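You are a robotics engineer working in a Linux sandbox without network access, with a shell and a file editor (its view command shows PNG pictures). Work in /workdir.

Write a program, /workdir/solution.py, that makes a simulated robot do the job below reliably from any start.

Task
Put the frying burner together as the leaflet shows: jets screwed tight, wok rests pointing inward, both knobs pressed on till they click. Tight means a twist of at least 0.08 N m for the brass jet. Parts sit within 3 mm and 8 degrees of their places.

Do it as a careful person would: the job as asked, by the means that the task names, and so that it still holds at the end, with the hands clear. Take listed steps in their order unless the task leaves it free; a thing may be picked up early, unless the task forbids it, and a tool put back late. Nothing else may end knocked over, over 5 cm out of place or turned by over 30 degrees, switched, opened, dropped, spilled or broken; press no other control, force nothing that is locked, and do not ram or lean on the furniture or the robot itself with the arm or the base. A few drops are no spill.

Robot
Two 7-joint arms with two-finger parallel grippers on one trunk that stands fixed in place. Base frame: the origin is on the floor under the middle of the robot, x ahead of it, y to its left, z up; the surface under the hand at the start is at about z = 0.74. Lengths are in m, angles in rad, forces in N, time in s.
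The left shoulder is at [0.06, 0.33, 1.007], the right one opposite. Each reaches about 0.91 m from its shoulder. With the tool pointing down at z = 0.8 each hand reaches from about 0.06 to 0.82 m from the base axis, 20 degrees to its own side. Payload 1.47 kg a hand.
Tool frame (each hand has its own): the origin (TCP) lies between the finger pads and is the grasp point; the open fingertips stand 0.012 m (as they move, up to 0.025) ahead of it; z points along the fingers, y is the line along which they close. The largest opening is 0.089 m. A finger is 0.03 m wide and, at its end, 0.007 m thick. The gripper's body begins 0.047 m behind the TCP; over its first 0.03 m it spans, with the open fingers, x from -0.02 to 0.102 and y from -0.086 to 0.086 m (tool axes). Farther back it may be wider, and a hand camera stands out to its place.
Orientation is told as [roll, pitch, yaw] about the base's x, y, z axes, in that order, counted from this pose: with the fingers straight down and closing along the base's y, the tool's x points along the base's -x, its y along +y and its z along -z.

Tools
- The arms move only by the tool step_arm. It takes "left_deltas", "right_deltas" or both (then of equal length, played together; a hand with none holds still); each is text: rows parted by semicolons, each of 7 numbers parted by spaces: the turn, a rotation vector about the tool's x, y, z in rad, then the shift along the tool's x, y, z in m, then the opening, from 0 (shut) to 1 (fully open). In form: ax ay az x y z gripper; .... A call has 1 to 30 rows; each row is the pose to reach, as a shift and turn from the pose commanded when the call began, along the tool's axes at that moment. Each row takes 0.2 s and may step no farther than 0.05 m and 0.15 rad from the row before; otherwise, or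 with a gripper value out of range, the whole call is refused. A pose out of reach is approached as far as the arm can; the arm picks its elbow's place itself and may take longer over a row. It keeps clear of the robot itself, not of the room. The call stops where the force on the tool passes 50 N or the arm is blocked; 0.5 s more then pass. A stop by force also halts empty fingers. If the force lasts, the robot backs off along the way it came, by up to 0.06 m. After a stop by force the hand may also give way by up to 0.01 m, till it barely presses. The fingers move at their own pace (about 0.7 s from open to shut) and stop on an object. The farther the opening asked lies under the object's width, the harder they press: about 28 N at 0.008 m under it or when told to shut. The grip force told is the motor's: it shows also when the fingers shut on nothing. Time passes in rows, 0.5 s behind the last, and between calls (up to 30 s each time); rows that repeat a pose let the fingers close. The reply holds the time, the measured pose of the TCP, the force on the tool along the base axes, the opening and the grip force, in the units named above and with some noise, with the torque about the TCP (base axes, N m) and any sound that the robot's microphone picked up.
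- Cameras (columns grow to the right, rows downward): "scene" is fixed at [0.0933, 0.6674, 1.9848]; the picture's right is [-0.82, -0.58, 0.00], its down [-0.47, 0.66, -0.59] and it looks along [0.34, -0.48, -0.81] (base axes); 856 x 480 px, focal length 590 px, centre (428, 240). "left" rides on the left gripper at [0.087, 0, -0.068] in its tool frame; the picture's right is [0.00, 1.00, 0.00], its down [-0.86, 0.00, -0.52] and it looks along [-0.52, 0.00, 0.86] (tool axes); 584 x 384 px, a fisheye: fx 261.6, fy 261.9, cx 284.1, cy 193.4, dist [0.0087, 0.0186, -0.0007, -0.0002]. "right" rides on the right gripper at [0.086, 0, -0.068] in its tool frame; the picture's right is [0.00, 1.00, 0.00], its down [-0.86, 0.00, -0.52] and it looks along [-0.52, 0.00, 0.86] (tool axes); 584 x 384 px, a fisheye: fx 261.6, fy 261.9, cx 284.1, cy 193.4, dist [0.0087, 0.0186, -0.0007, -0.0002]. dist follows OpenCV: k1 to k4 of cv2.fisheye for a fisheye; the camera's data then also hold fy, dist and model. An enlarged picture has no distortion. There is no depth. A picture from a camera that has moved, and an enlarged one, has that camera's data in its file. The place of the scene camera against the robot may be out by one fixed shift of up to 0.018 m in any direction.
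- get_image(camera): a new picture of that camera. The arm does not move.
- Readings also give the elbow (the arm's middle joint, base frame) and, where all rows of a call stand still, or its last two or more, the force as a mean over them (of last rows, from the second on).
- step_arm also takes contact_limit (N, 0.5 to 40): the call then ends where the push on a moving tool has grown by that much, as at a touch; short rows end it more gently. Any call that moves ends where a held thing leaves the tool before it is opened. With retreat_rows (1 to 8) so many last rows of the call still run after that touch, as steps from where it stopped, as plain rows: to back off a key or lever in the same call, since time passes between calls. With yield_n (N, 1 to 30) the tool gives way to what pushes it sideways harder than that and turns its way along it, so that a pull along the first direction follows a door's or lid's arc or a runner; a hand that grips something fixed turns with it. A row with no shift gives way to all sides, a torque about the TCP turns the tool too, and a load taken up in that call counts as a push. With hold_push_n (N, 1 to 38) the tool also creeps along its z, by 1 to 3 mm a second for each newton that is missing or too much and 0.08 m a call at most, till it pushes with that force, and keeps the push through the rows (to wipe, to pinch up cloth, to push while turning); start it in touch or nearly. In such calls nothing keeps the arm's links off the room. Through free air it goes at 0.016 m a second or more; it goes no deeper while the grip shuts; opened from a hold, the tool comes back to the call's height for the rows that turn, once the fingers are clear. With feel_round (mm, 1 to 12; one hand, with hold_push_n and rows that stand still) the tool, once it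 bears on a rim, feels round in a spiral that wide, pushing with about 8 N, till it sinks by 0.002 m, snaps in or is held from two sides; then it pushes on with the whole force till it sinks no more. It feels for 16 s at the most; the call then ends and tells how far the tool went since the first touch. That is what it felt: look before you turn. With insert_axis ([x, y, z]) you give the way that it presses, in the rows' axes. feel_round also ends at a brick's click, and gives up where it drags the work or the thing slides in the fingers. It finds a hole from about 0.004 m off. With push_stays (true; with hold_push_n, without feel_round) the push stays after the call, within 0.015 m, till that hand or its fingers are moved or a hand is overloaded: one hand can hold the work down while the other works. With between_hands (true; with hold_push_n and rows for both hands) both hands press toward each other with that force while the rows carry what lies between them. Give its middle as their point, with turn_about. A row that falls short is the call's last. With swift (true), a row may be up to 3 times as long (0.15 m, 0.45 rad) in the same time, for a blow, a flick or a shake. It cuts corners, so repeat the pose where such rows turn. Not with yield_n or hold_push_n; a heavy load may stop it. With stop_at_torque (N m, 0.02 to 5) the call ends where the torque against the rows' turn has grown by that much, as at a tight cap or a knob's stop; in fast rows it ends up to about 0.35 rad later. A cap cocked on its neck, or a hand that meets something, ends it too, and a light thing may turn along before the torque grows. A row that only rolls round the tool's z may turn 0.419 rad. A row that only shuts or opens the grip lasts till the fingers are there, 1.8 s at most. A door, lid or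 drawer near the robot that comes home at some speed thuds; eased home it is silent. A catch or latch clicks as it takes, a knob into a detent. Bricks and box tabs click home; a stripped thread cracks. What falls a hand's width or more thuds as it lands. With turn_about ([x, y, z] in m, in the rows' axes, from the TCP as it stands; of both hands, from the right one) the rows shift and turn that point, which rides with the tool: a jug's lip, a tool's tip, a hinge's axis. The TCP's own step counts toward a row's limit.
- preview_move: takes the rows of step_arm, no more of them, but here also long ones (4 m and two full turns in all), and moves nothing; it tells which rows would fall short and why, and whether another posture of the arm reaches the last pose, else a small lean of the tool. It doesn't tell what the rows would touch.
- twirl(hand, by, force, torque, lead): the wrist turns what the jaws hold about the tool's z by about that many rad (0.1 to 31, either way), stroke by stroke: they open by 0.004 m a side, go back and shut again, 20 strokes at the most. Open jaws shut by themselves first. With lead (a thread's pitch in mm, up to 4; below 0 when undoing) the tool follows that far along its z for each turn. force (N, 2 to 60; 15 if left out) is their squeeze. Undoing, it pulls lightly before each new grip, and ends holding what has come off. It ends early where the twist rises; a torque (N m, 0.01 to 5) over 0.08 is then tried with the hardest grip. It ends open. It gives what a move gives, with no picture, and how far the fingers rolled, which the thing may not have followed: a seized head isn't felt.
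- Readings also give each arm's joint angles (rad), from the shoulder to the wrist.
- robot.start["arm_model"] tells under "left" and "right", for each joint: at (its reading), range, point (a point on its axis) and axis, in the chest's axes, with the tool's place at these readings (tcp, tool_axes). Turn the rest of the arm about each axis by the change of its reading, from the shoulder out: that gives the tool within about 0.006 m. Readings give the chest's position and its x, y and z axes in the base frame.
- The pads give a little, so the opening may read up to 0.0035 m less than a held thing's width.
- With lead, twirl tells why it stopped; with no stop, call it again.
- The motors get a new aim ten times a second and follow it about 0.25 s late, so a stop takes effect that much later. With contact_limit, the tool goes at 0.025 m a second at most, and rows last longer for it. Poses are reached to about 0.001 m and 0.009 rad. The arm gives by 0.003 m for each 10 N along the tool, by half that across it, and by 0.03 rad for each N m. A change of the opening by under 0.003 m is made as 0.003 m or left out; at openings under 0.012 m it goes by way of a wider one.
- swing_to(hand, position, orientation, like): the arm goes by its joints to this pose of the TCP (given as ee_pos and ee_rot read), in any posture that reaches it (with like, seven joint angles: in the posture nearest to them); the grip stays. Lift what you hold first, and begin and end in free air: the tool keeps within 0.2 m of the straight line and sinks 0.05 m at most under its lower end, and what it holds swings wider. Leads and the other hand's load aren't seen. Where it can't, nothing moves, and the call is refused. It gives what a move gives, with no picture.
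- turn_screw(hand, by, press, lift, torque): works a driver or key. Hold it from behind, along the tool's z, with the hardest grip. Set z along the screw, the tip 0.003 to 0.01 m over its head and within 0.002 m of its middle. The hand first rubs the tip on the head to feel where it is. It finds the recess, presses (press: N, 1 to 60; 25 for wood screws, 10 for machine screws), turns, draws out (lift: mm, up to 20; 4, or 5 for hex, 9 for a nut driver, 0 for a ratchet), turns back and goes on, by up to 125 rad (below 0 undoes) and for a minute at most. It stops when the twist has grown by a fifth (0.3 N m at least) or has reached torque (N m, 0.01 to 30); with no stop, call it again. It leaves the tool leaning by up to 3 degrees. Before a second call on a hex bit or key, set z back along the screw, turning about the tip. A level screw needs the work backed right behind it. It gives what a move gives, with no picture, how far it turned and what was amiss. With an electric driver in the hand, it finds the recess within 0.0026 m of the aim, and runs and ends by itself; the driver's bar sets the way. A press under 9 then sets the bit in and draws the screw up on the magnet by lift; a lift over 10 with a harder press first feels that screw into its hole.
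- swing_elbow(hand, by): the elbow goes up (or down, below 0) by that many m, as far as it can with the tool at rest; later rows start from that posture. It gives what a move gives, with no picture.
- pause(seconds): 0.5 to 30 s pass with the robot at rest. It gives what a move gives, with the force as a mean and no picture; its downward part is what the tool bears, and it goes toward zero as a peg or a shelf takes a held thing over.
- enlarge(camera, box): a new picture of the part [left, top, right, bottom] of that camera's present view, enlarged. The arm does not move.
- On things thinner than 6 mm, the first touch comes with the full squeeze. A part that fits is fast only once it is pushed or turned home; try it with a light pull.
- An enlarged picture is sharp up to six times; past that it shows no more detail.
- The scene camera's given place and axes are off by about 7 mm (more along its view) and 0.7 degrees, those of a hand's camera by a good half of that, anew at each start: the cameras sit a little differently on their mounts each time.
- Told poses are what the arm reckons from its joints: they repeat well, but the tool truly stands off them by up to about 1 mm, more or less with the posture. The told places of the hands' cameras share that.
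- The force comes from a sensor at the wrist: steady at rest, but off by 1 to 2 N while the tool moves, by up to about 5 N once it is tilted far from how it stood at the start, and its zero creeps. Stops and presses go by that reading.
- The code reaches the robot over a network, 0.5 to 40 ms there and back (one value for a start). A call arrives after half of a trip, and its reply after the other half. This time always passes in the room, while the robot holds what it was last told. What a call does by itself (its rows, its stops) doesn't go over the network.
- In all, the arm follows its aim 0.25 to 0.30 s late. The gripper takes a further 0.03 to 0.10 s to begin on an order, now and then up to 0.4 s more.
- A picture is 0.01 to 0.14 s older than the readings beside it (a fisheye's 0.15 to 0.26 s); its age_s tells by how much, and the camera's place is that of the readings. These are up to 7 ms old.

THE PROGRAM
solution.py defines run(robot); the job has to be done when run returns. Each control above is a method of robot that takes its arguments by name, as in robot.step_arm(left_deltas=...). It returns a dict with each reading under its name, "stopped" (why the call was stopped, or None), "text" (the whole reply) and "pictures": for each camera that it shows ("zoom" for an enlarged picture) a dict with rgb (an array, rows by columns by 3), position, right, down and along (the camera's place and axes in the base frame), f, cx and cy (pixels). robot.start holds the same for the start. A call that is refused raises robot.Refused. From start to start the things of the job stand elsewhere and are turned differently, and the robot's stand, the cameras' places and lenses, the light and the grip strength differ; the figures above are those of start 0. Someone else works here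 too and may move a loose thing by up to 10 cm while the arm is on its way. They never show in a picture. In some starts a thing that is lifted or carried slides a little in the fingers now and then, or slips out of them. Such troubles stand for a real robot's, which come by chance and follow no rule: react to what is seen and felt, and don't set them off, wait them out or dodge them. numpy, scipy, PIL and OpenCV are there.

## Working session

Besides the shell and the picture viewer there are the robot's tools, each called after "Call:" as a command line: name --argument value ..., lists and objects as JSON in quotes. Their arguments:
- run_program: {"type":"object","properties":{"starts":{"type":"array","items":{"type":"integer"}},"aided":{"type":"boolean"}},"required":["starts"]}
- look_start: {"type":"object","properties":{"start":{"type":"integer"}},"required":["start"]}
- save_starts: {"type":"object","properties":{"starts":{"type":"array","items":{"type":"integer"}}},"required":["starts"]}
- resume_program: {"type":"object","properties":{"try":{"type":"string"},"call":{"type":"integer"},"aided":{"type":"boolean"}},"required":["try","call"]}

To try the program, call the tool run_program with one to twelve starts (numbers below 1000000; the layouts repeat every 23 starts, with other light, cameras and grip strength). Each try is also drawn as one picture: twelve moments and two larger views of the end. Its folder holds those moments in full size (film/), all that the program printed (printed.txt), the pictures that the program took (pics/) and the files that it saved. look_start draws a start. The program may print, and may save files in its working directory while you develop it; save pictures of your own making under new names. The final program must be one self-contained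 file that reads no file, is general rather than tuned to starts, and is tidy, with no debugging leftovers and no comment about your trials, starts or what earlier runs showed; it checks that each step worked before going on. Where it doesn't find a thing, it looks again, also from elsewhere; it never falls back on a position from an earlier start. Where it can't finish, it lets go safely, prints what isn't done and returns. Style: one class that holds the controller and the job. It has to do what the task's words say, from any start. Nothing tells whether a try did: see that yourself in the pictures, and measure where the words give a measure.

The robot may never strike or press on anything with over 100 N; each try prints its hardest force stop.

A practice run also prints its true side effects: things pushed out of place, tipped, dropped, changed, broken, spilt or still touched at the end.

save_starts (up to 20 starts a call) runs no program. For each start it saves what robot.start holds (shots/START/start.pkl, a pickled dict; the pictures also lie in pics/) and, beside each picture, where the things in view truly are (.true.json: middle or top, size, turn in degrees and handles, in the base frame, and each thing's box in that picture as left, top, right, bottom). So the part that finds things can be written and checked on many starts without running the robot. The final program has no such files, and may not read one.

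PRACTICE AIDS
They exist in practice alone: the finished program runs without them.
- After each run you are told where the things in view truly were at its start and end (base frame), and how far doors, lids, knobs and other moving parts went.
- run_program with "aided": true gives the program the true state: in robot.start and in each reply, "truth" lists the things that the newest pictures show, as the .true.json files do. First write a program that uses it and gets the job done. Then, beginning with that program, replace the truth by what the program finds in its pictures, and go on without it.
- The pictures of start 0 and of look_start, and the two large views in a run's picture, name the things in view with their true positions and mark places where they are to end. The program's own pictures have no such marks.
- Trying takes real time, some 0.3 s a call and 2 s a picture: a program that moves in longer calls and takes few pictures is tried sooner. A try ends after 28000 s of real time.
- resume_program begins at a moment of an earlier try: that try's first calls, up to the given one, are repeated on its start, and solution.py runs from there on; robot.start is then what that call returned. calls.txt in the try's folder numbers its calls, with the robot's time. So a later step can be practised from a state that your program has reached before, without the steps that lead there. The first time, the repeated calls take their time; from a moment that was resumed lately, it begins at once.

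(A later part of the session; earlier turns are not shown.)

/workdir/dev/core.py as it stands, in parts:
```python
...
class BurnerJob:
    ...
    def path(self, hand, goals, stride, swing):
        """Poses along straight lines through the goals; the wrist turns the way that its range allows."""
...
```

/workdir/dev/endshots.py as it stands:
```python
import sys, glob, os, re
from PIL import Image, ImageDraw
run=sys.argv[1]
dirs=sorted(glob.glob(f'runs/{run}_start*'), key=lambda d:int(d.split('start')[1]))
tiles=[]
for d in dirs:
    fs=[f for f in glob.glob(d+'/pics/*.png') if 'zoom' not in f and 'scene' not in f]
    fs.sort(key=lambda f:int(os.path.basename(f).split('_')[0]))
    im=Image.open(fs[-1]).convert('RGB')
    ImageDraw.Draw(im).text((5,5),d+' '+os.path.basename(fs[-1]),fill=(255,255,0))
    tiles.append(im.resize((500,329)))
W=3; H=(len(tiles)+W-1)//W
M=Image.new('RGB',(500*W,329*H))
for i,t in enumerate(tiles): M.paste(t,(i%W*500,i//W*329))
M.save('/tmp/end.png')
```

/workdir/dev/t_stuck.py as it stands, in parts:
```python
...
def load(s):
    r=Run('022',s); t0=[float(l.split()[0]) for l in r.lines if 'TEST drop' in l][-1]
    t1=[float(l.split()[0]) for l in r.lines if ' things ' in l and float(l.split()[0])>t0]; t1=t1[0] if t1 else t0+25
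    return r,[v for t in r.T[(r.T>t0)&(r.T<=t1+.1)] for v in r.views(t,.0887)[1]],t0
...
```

View /tmp/end.png

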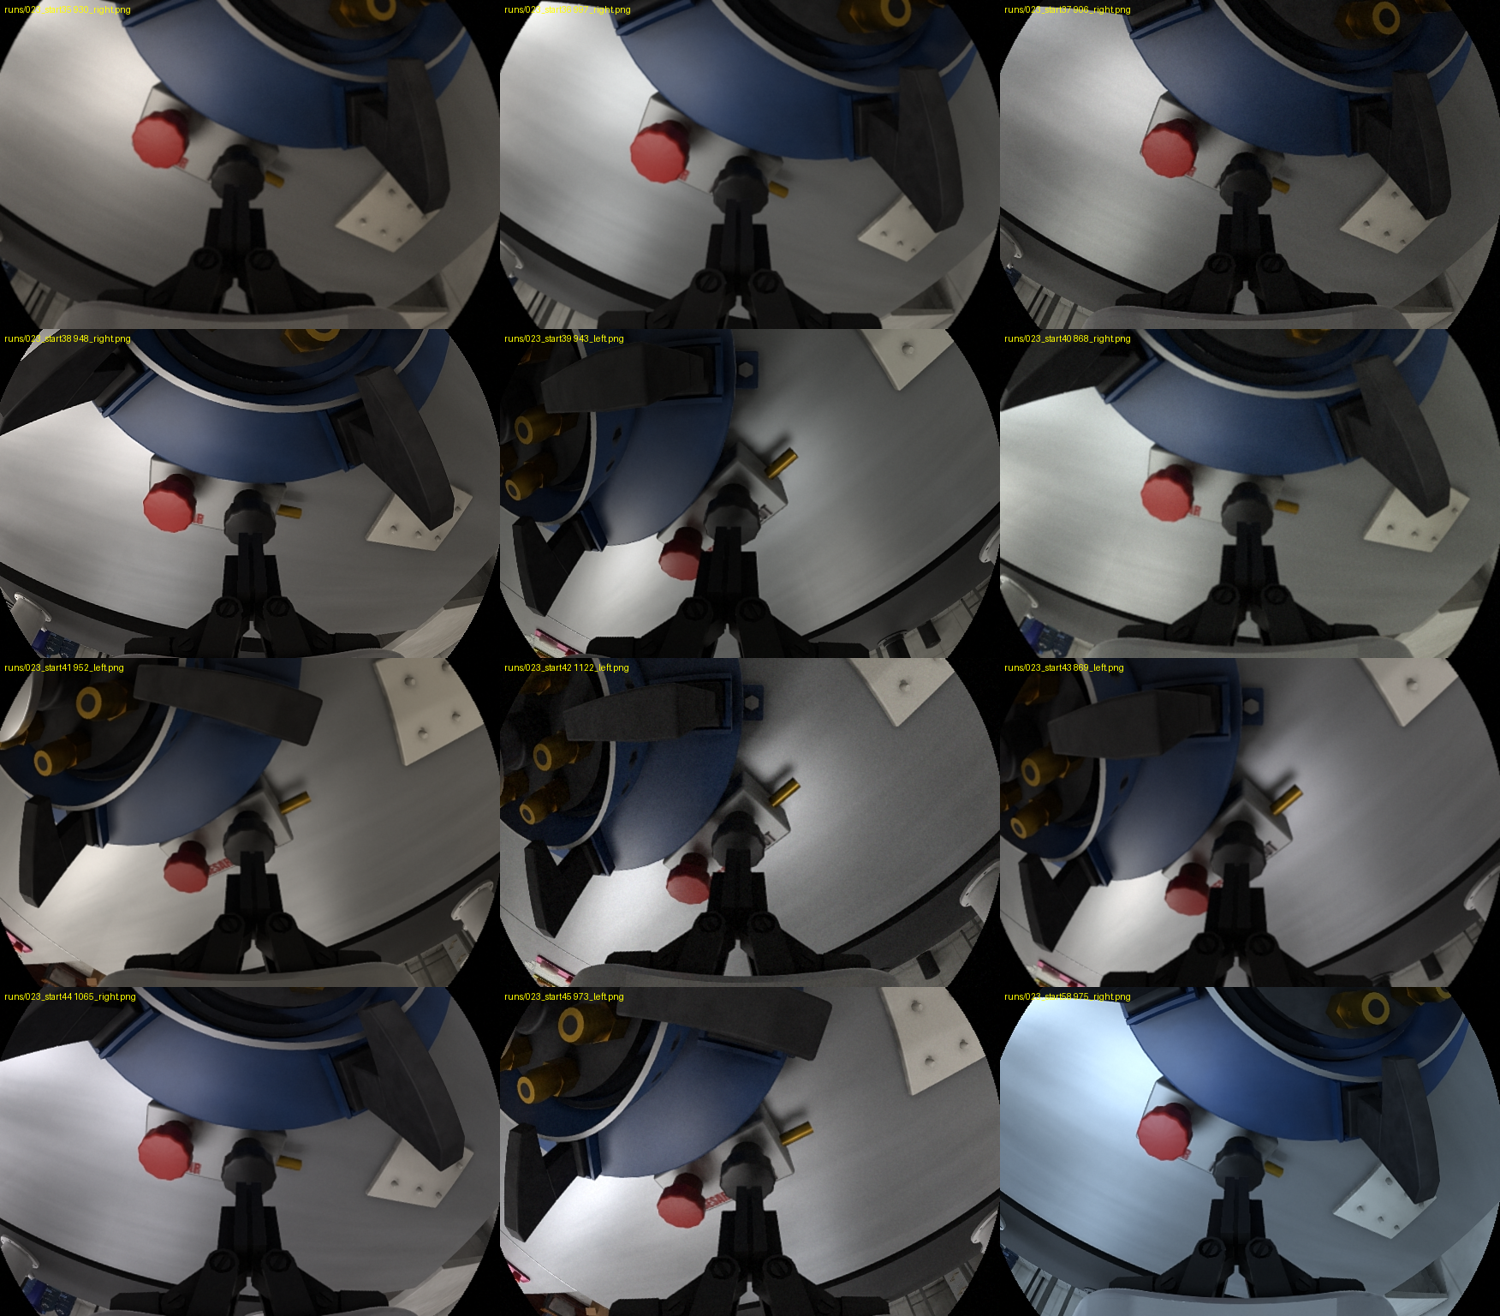

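```bash
cd /workdir; cat > dev/best_view.py <<'EOF'
import sys, glob, os, json, numpy as np
from PIL import Image, ImageDraw
def best(d, target, frac):
    fs=[f for f in glob.glob(d+'/pics/*.json') if 'zoom' not in f and 'scene' not in f]
    fs.sort(key=lambda f:int(os.path.basename(f).split('_')[0]))
    out=[]
    for f in fs[int(len(fs)*frac):]:
        j=json.load(open(f)); v=np.array(target)-j['position']; v/=np.linalg.norm(v)
        out.append((np.degrees(np.arccos(v@j['along'])),f))
    ok=[o for o in out if o[0]<38]
    return (ok[-1] if ok else min(out))[1].replace('.json','.png')
cases=eval(sys.argv[1])
M=Image.new('RGB',(584*2,384*((len(cases)+1)//2)))
for i,(d,t,fr) in enumerate(cases):
    f=best(d,t,fr); im=Image.open(f).convert('RGB'); im=im.point(lambda v:int(255*(v/255)**0.7))
    ImageDraw.Draw(im).text((5,5),f,fill=(255,255,0)); M.paste(im,(i%2*584,i//2*384))
M.save('/tmp/v.png')
EOF
python3 dev/best_view.py "[('runs/023_start40',(.728,-.182,.83),.6),('runs/023_start42',(.728,-.008,.83),.6),('runs/023_start35',(.70,-.05,.83),.6),('runs/023_start41',(.70,.05,.83),.6)]"
```

```text
(no output)
```

View /tmp/v.png

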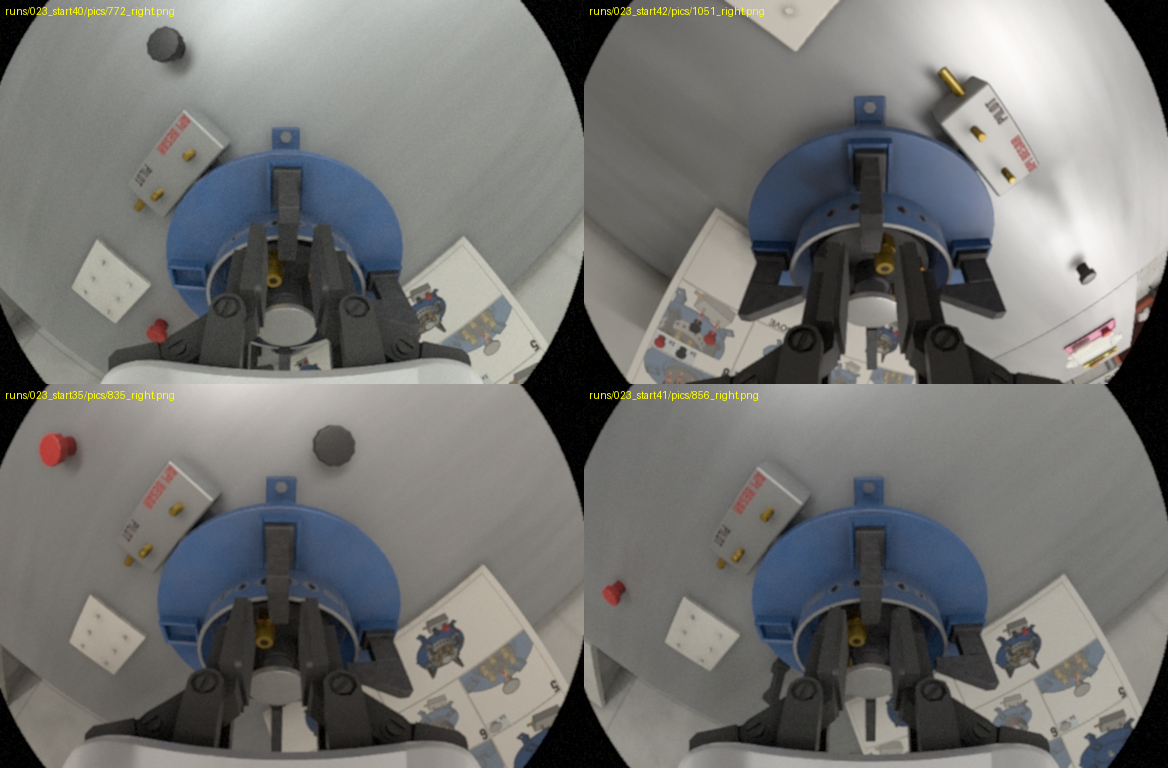

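```bash
cd /workdir; cat > dev/near_view.py <<'EOF'
import sys, glob, os, json, numpy as np
from PIL import Image, ImageDraw
def near(d, target, dist):
    fs=[f for f in glob.glob(d+'/pics/*.json') if 'zoom' not in f and 'scene' not in f]
    fs.sort(key=lambda f:int(os.path.basename(f).split('_')[0]))
    out=[]
    for f in fs:
        j=json.load(open(f)); v=np.array(target)-j['position']; n=np.linalg.norm(v); v/=n
        if n<dist and np.degrees(np.arccos(v@j['along']))<22: out.append(f)
    return out[-1].replace('.json','.png')
cases=eval(sys.argv[1])
M=Image.new('RGB',(584*2,384*((len(cases)+1)//2)))
for i,(d,t,fr) in enumerate(cases):
    f=near(d,t,fr); im=Image.open(f).convert('RGB'); im=im.point(lambda v:int(255*(v/255)**0.7))
    ImageDraw.Draw(im).text((5,5),f,fill=(255,255,0)); M.paste(im,(i%2*584,i//2*384))
M.save('/tmp/v.png')
EOF
python3 dev/near_view.py "[('runs/023_start40',(.735,-.19,.82),.21),('runs/023_start42',(.735,0.0,.82),.21),('runs/023_start35',(.665,-.07,.83),.21),('runs/023_start41',(.665,.03,.83),.21)]"
```

```text
/workdir/dev/near_view.py:9: RuntimeWarning: invalid value encountered in arccos
  if n<dist and np.degrees(np.arccos(v@j['along']))<22: out.append(f)
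```

View /tmp/v.png

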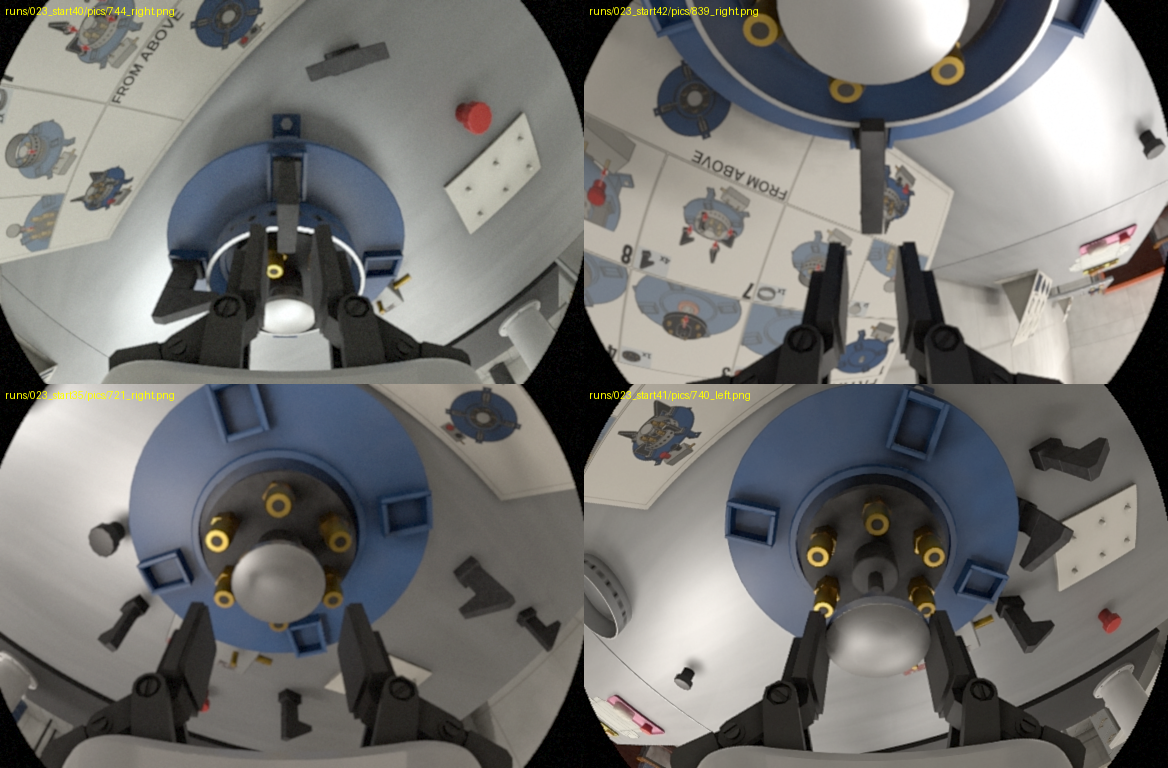

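```bash
cd /workdir; cat dev/src/10_geom.py dev/src/20_move.py
```

```text
    # ------------------------------------------------------------------ poses and shapes

    @staticmethod
    def frame(place=(0, 0, 0), yaw=0.0, pitch=0.0, roll=0.0):
        pose = np.eye(4)
        pose[:3, :3] = Rotation.from_euler('xyz', [roll, pitch, yaw]).as_matrix()
        pose[:3, 3] = place
        return pose

    @staticmethod
    def nudge(change):
        """The pose made of a shift (first three numbers) and a rotation vector."""
        pose = np.eye(4)
        pose[:3, :3] = cv2.Rodrigues(np.asarray(change[3:6], float))[0]
        pose[:3, 3] = change[:3]
        return pose

    @staticmethod
    def difference(start, end):
        """Shift and rotation vector that lead from one pose to another, in the first one's axes."""
        step = np.linalg.inv(start) @ end
        return np.r_[step[:3, 3], Rotation.from_matrix(step[:3, :3]).as_rotvec()]

    @staticmethod
    def apply(pose, points):
        return np.asarray(points) @ pose[:3, :3].T + pose[:3, 3]

    @staticmethod
    def shifted(pose, x=0.0, y=0.0, z=0.0):
        pose = pose.copy()
        pose[..., :3, 3] += (x, y, z)
        return pose

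    @staticmethod
    def wrap(angle, period=2 * np.pi):
        return (angle + period / 2) % period - period / 2

    @staticmethod
    def yaw_of(pose):
        return np.arctan2(-pose[..., 0, 1], pose[..., 1, 1])

    @staticmethod
    def lathe(profile, sides=32, at=(0, 0)):
        turn = np.arange(sides) * 2 * np.pi / sides
        return np.array([(at[0] + r * np.cos(a), at[1] + r * np.sin(a), z) for r, z in profile for a in turn])

    @staticmethod
    def tube(inner, outer, low, high, sides):
        return [np.array([(r * np.cos(a), r * np.sin(a), z) for r in (inner, outer) for z in (low, high)
                          for a in np.array([i, i + 1]) * 2 * np.pi / sides]) for i in range(sides)]

    @staticmethod
    def block(xs, ys, zs):
        return np.array(list(product(xs, ys, zs)), float)

    @staticmethod
    def slab(outline, half):
        """An outline in x and z, drawn out along y."""
        return np.array([(x, y, z) for x, z in outline for y in (-half, half)], float)

    @staticmethod
    def shape(solids, spacing=None):
        """A union of convex solids; with a spacing also points along its edges, each with the
        edge's direction and the normals of the two faces that meet there."""
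        solids = [np.asarray(s, float) * MM for s in solids]
        hulls = [ConvexHull(s) for s in solids]
        planes = [np.unique(h.equations.round(7), axis=0) for h in hulls]
        middles = np.array([s.mean(0) for s in solids])
        radii = np.array([np.linalg.norm(s - m, axis=1).max() for s, m in zip(solids, middles)])
        shape = Record(solids=solids, planes=planes, middles=middles, radii=radii, corners=np.vstack(solids))
        shape.centre = np.average(middles, axis=0, weights=[h.volume for h in hulls])
        if spacing:
            rows = []
            for k, (solid, hull) in enumerate(zip(solids, hulls)):
                normals = hull.equations[:, :3]
                for i, side in product(range(len(normals)), range(3)):
                    j = hull.neighbors[i, side]
                    if j > i and normals[i] @ normals[j] < 0.9999:
                        a, b = solid[np.delete(hull.simplices[i], side)]
                        length = np.linalg.norm(b - a)
                        count = max(1, round(length / (spacing * MM)))
                        rows += [[k, *(a + t * (b - a)), *((b - a) / length), *normals[i], *normals[j]]
                                 for t in (np.arange(count) + 0.5) / count]
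            rows = np.array(rows)
            for k, p in enumerate(planes):
                rows = rows[(rows[:, 0] == k) | ((rows[:, 1:4] @ p[:, :3].T + p[:, 3]).max(1) > 1e-5)]
            shape.points, shape.tangents, shape.face_a, shape.face_b = np.split(rows[:, 1:], 4, axis=1)
        return shape

    def make_shapes(self):
        lathe, tube, block, slab, corner = self.lathe, self.tube, self.block, self.slab, 1 / np.cos(np.pi / 6)
        base = [lathe([(126.8, 40), (126.8, 49), (125.8, 50)], 96), *tube(61.9, 66.5, 49, 56, 48),
                lathe([(12 * corner, 49), (12 * corner, 69.3), (10.7 * corner, 71.5)], 6),
                block((-181.2, -130), (-51, 51), (0, 36))]
        base += [lathe([(3.9, 35), (3.9, 52.6), (2.8, 54)], 24, np.array(at) / MM) for at in STEMS.values()]
        feet = [block((-168, -144), (-80, -50), (0, 24)), block((-181, -130), (-51, 51), (0, 36))]
        for quarter in range(4):
            turn = self.frame(yaw=np.pi / 4 + quarter * np.pi / 2)
            feet += [self.apply(turn, solid) for solid in (block((100, 143), (-13.5, 13.5), (0, 6.5)),
                                                           block((126, 139), (-6.5, 6.5), (0, 11)),
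                                                           block((100, 120), (-10, 10), (0, 45)))]
            for sign, (half, span, axes) in product((1, -1), ((16.5, 11.5, [0, 1, 2]), (11.5, 20.7, [1, 0, 2]))):
                wall = [(half, 49), (half + 4.2, 49), (half + 4.2, 62), (half + 1.5, 62), (half, 60.5)]
                wall = slab([(sign * x, z) for x, z in wall], span)[:, axes]
                base.append(self.apply(turn, wall + (SOCKET_CIRCLE / MM, 0, 0)))
        stud = lathe([(4, -1), (4, 10.5), (3, 12)], 24)
        studs = [stud + at for at in lathe([(STUD_CIRCLE / MM, 14)], 6)]
        nozzle = [lathe([(8, 13), (8, 25.8), (6.2, 31)]), lathe([(3.6, 30), (3.6, 31.1)], 24)]
        knob = self.shape([lathe([(12, 0), (12, 21)]), lathe([(17, 20), (17, 30.5), (15.6, 32)])], 1.5)
        return {
            'base': self.shape(base, 4),
            'plain base': self.shape([base[0], *base[49:53]], 4),
            'leaflet': self.shape([slab([(0, 0), (137, 259), (139, 258), (2, 0)], 211),
                                   block((2, 205), (-210, 210), (0, 1))], 10),
            'rack': self.shape([block((-73.7, 73.7), (-49, 49), (0, 7.5)),
                                *(lathe([(3, 7), (3, 17)], 4, at) for at in product((-50, 0, 50), (-25, 25)))], 3),
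            'feet': self.shape(feet),
            'seal': self.shape(tube(14.5, 25, 0, 8, 48), 2),
            'head': self.shape([lathe([(54, 0), (54, 14)], 96), lathe([(16, 13), (16, 35), (15, 36)]),
                                lathe([(5, 35), (5, 50.5), (4, 52)], 24), *studs], 2),
            'stud': self.shape([stud], 1),
            'nozzle': self.shape(nozzle, 1),
            'jet': self.shape([lathe([(8.25 * corner, 0), (8.25 * corner, 14)], 6), *nozzle], 1),
            'spreader': self.shape([lathe([(13, 0), (13, 22)]),
                                    lathe([(25, 21), (25, 26), (24, 27), (15, 29.2), (4, 30.2)], 48)], 2),
            'shield': self.shape(tube(69.9, 72.7, 0, 40, 96), 5),
            'rest': self.shape([block((-15.8, 15.8), (-10.9, 10.9), (0, 16.2)), block((-14, 12), (-5.9, 5.9), (15, 47)),
                                slab([(-14, 45.8), (39.7, 45.8), (39.7, 54.8), (-4.4, 81.6), (-14, 81.6)], 5.9)], 2),
            'red knob': knob,
            'black knob': knob,
        }

    @staticmethod
    def fingertip(width):
        """How far the fingertips stand ahead of the TCP at this opening."""
        return np.sqrt(0.055 ** 2 - (width / 2 - 0.009) ** 2) - 0.0297

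    def hand_solids(self, width):
        """The fingers and the gripper's body, in mm and in the tool frame."""
        tip, pad = self.fingertip(width) / MM, width / 2 / MM
        solids = [self.block((-27, 27), (-55, 55), (-150, -45))]
        for mirror in ((1, 1, 1), (1, -1, 1)):
            link = [(pad + 1, tip - 44), (pad + 17, tip - 42), (pad + 52, tip - 64), (pad + 52, tip - 80), (25, -75)]
            solids += [self.block((-15, 15), (pad, pad + 7.2), (tip - 48, tip)) * mirror,
                       self.block((-9, 9), (pad + 7, pad + 13.7), (tip - 48, tip - 12)) * mirror,
                       self.slab(link, 16)[:, [1, 0, 2]] * mirror]
        return solids

    # ------------------------------------------------------------------ moving the arms

    def call(self, control, **arguments):
        """Works one of the robot's controls and keeps its readings."""
        reply = getattr(self.robot, control)(**arguments)
        self.now.update(reply)
        if self.held:
            self.held.pose = self.tool(self.active) @ self.in_hand
        self.log_call(control, arguments, reply)  # DEV
        return reply

    def tool(self, hand):
        """The tool's pose by the latest reading, in the frame that both hands agree on."""
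        roll, pitch, yaw = self.now[hand + '_ee_rot']
        return self.frame(self.now[hand + '_ee_pos'] + self.offset[hand], yaw, pitch, roll) @ TOOL_DOWN

    def arm_state(self, hand, poses):
        """The arm at these tool poses, its elbow raised: the wrist's place, distance and heading from the
        shoulder, how plainly it is bent downward, and the last joint's turn from the middle of its range."""
        axis = poses[..., :3, 2]
        forearm = flange = poses[..., :3, 3] - WRIST_BEHIND * axis - self.shoulder[hand]
        for _ in range(3):
            aside = forearm - (forearm * axis).sum(-1, keepdims=True) * axis
            wrist = flange - WRIST_ASIDE * aside / (np.linalg.norm(aside, axis=-1, keepdims=True) + 1e-9)
            stretch, heading = np.linalg.norm(wrist, axis=-1), np.arctan2(wrist[..., 1], wrist[..., 0])
            fold = np.arccos(np.clip((FOREARM ** 2 + stretch ** 2 - UPPER_ARM ** 2) / (2 * FOREARM * stretch), -1, 1))
            slope = np.arcsin(wrist[..., 2] / stretch) - fold - FOREARM_CRANK
            forearm = np.stack([np.cos(slope) * np.cos(heading), np.cos(slope) * np.sin(heading), np.sin(slope)], -1)
        outward = axis[..., 0] * np.cos(heading) + axis[..., 1] * np.sin(heading)
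        return Record(wrist=wrist + self.shoulder[hand], stretch=stretch, heading=heading,
                      bend=np.sin(slope) * outward - np.cos(slope) * axis[..., 2],
                      turn=np.arctan2(*((aside * poses[..., :3, k]).sum(-1) for k in (1, 0))))

    def coordinates(self, hand, pose, present=False):
        """Place, yaw, pitch and roll of a tool pose; the yaw has no jump within the last joint's range."""
        roll, pitch, yaw = Rotation.from_matrix((pose @ TOOL_DOWN)[:3, :3]).as_euler('xyz')
        arm = self.arm_state(hand, pose)
        turn = SIDE[hand] * self.now[hand + '_joint angles'][6] if present else arm.turn
        near = arm.heading + SIDE[hand] * np.pi + turn
        return np.r_[pose[:3, 3], near + self.wrap(yaw - near), pitch, roll]

    def path(self, hand, goals, stride, swing):
        """Poses along straight lines through the goals; the wrist turns the way that its range allows."""
        here, poses = self.coordinates(hand, self.aim[hand], present=True), []
        for goal in goals:
            there = self.coordinates(hand, goal)
            if abs(self.wrap(there[3] - here[3])) < 0.1 and np.linalg.norm(there[:2] - here[:2]) < 0.03:
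                there[3] = here[3] + self.wrap(there[3] - here[3])
            way = there - here
            count = int(max(np.linalg.norm(way[:3]) / stride, np.abs(way[3:]).sum() / swing)) + 1
            for t in np.arange(1, count + 1) / count:
                point = here + t * way
                poses.append(self.frame(point[:3], *point[3:]) @ TOOL_DOWN)
            here = there
        return poses

    def rows(self, hand, poses, widths):
        """Poses and openings in the form that step_arm takes, with no jump in the rotation vector."""
        rows, last = [], np.zeros(3)
        for pose, width in zip(poses, widths):
            step = self.difference(self.aim[hand], pose)
            other = step[3:] * (1 - 2 * np.pi / max(np.linalg.norm(step[3:]), 1e-9))
            last = min((step[3:], other), key=lambda turn: np.linalg.norm(turn - last))
            rows.append(' '.join(f'{v:.5f}' for v in (*last, *step[:3], np.clip(width / FULL_OPENING, 0, 1))))
        return ';'.join(rows)

    def play(self, hand, poses, widths=None, **options):
        """Runs through the poses; tells whether that went to the end without a stop or a shortfall."""
        widths = [self.opening[hand]] * len(poses) if widths is None else widths
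        while poses:
            turned = np.cumsum([np.linalg.norm(self.difference(a, b)[3:])
                                for a, b in zip([self.aim[hand]] + poses[:29], poses)])
            count = len(turned) if options.get('stop_at_torque') else int((turned < 4.4).sum())
            reply = self.call('step_arm', **{hand + '_deltas': self.rows(hand, poses[:count], widths)}, **options)
            self.opening[hand] = widths[count - 1]
            error = self.difference(poses[count - 1], self.tool(hand))
            if reply['stopped'] or 'hold_push_n' in options or np.linalg.norm(error[:3]) > 0.003:
                self.aim[hand] = self.tool(hand)
            else:
                self.aim[hand] = poses[count - 1] @ self.nudge(0.4 * error)
            if self.held and self.now[hand + '_width'] < 0.5 * self.held_width:
                raise RuntimeError(f'the {self.held.kind} has slipped out of the fingers')
            if reply['stopped'] or np.linalg.norm(error[:3]) > 0.01 or np.linalg.norm(error[3:]) > 0.1:
                return False
            poses, widths = poses[count:], widths[count:]
        return True

    def move(self, hand, *goals, width=None, settle=0, stride=0.045, swing=0.14, **options):
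        if width is not None:
            self.opening[hand] = min(width, FULL_OPENING)
        poses = self.path(hand, goals, stride, swing)
        return self.play(hand, poses + poses[-1:] * settle, **options)

    def set_fingers(self, hand, width):
        """Opens or shuts the fingers; tells how wide they then stand."""
        self.opening[hand] = min(width, FULL_OPENING)
        self.play(hand, [self.aim[hand]] * 2)
        return self.now[hand + '_width']

    def down_pose(self, place, yaw, lean=0.0):
        return self.frame(place, yaw, lean) @ TOOL_DOWN

    def reaches(self, hand, *goals):
        """Asks the robot whether the hand can go through these poses."""
        poses, stride = [self.aim[hand]] * 31, 0.1
        while len(poses) > 30:
            poses, stride = self.path(hand, goals, stride, 4 * stride), 1.3 * stride
        reply = self.robot.preview_move(**{hand + '_deltas': self.rows(hand, poses, [self.opening[hand]] * len(poses))})
        self.log('preview', len(poses), reply['text']) if hand + ' hand would fall short' in reply else 0  # DEV
        return hand + ' hand would fall short' not in reply

    def raise_elbow(self, hand):
        """Keeps the elbow above the line to the wrist, where the joints have most room."""
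        heading = self.arm_state(hand, self.tool(hand)).heading
        x, y, _ = self.now[hand + '_elbow'] - self.shoulder[hand]
        if abs(y * np.cos(heading) - x * np.sin(heading)) > 0.05:
            self.call('swing_elbow', hand=hand, by=0.3)
            self.aim[hand] = self.tool(hand)

    def contorted(self, hand):
        """Whether the arm has wound itself out of its usual posture."""
        joints = self.now[hand + '_joint angles']
        return abs(joints[2]) > 1.5 or abs(joints[4]) > 2.2

    def swing(self, hand, goal):
        """Takes the hand high up and swings the arm by its joints into its usual posture, facing a goal."""
        way, rise = (self.aim[hand][:3, 3] - self.shoulder[hand])[:2], self.table + LOFTY - self.aim[hand][2, 3]
        if rise > 0.05:
            inward = way * min(0.55 / np.linalg.norm(way) - 1, 0)
            self.rise(hand, rise / 3)
            rise = self.table + LOFTY - self.aim[hand][2, 3]
            self.move(hand, self.shifted(self.aim[hand], *inward, rise), stride=0.02)
        arm = self.arm_state(hand, goal)
        heading, turn = float(np.clip(arm.heading, -0.9, 0.9)), float(np.clip(arm.turn, -2.7, 2.7))
        place = self.shoulder[hand][:2] + 0.38 * np.array([np.cos(heading), np.sin(heading)])
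        if self.tool(hand)[2, 3] > self.table + LOFTY - 0.1:
            with suppress(self.robot.Refused):
                self.call('swing_to', hand=hand, position=[*place.tolist(), self.table + LOFTY],
                          orientation=[0, 0, self.wrap(heading + np.pi + turn)],
                          like=[-SIDE[hand] * heading, -0.4, 0, 2.2, 0, 1.3, SIDE[hand] * turn])
                self.log('swung', hand, np.array(self.now[hand + '_joint angles']))  # DEV
        self.aim[hand] = self.tool(hand)

    def arrived(self, hand, goal):
        error = self.difference(goal, self.tool(hand))
        self.log('travel error', error * 1000) if np.abs(error[:3]).max() > 0.004 else 0  # DEV
        return np.linalg.norm(error[:3]) < 0.006 and np.linalg.norm(error[3:]) < 0.04

    def pass_over(self, hand, goal, width):
        """Takes the hand and what it holds up and over all that is in the way, till it is above a pose."""
        start, relief = self.aim[hand], self.relief()
        level = self.shifted(goal, z=start[2, 3] - goal[2, 3])
        openings = self.opening[hand], width or 0.01
        points = np.vstack([np.vstack(self.hull(opening, 0.002)[2:])[::2] for opening in openings])
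        if self.held:
            points = np.vstack([points, self.apply(self.in_hand, self.held.shape.points)])
        floor = self.table + (0.08 if np.linalg.norm(level[:3, 3] - start[:3, 3]) > 0.03 and not self.held else 0)
        points = self.spread(np.array(self.path(hand, [level], 0.008, 0.08)), points)
        height = start[2, 3] + self.sunk(np.maximum(relief.wide, floor), points).max() + 0.015
        up, over = (self.shifted(pose, z=max(height - pose[2, 3], 0)) for pose in (start, goal))
        pace = dict(stride=0.03, swing=0.12) if self.held else dict(stride=0.06, swing=0.28, swift=True)
        if up[2, 3] > start[2, 3] + 0.002 and not (self.move(hand, up, stride=0.02) and self.arrived(hand, up)):
            return False
        self.raise_elbow(hand)
        return self.move(hand, over, width=width, settle=1, **pace) and self.arrived(hand, over)

    def travel(self, hand, goal, width=None):
        """Takes the hand over the things on the table and down into a pose; tells whether it got there."""
        sweep = self.arm_state(hand, goal).heading - self.arm_state(hand, self.aim[hand]).heading
        if self.contorted(hand) or abs(sweep) > 0.5 and self.aim[hand][2, 3] > self.table + LOFTY - 0.02:
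            self.swing(hand, goal)
        if not self.pass_over(hand, goal, width) or self.contorted(hand):
            self.swing(hand, goal)
            if not self.pass_over(hand, goal, width):
                return False
        self.raise_elbow(hand)
        if self.aim[hand][2, 3] > goal[2, 3] + 0.002 and not self.move(hand, goal, stride=0.005, contact_limit=8):
            self.rise(hand)
        return self.arrived(hand, goal)

    def lower(self, hand, goal, beyond=0.0):
        """Goes gently into a pose, or on till something is touched; tells how far above it the hand stays."""
        self.move(hand, self.shifted(goal, z=-beyond), stride=0.004, contact_limit=5)
        return self.tool(hand)[2, 3] - goal[2, 3]

    def rise(self, hand, height=HOVER):
        self.move(hand, self.shifted(self.aim[hand], z=height), stride=0.01)

    def park(self, hand):
        """Takes a hand out of the way."""
        pose = self.down_pose((0.37, 0.54 * SIDE[hand], self.table + LOFTY), SIDE[hand] * 1.2)
        if self.active:
            self.travel(hand, pose, FULL_OPENING)
        else:
            self.swing(hand, pose)

    def use(self, hand):
        """Makes room for this hand."""
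        for other in HANDS:
            if self.active is None or self.active == other != hand:
                self.park(other)
        self.active = hand
```

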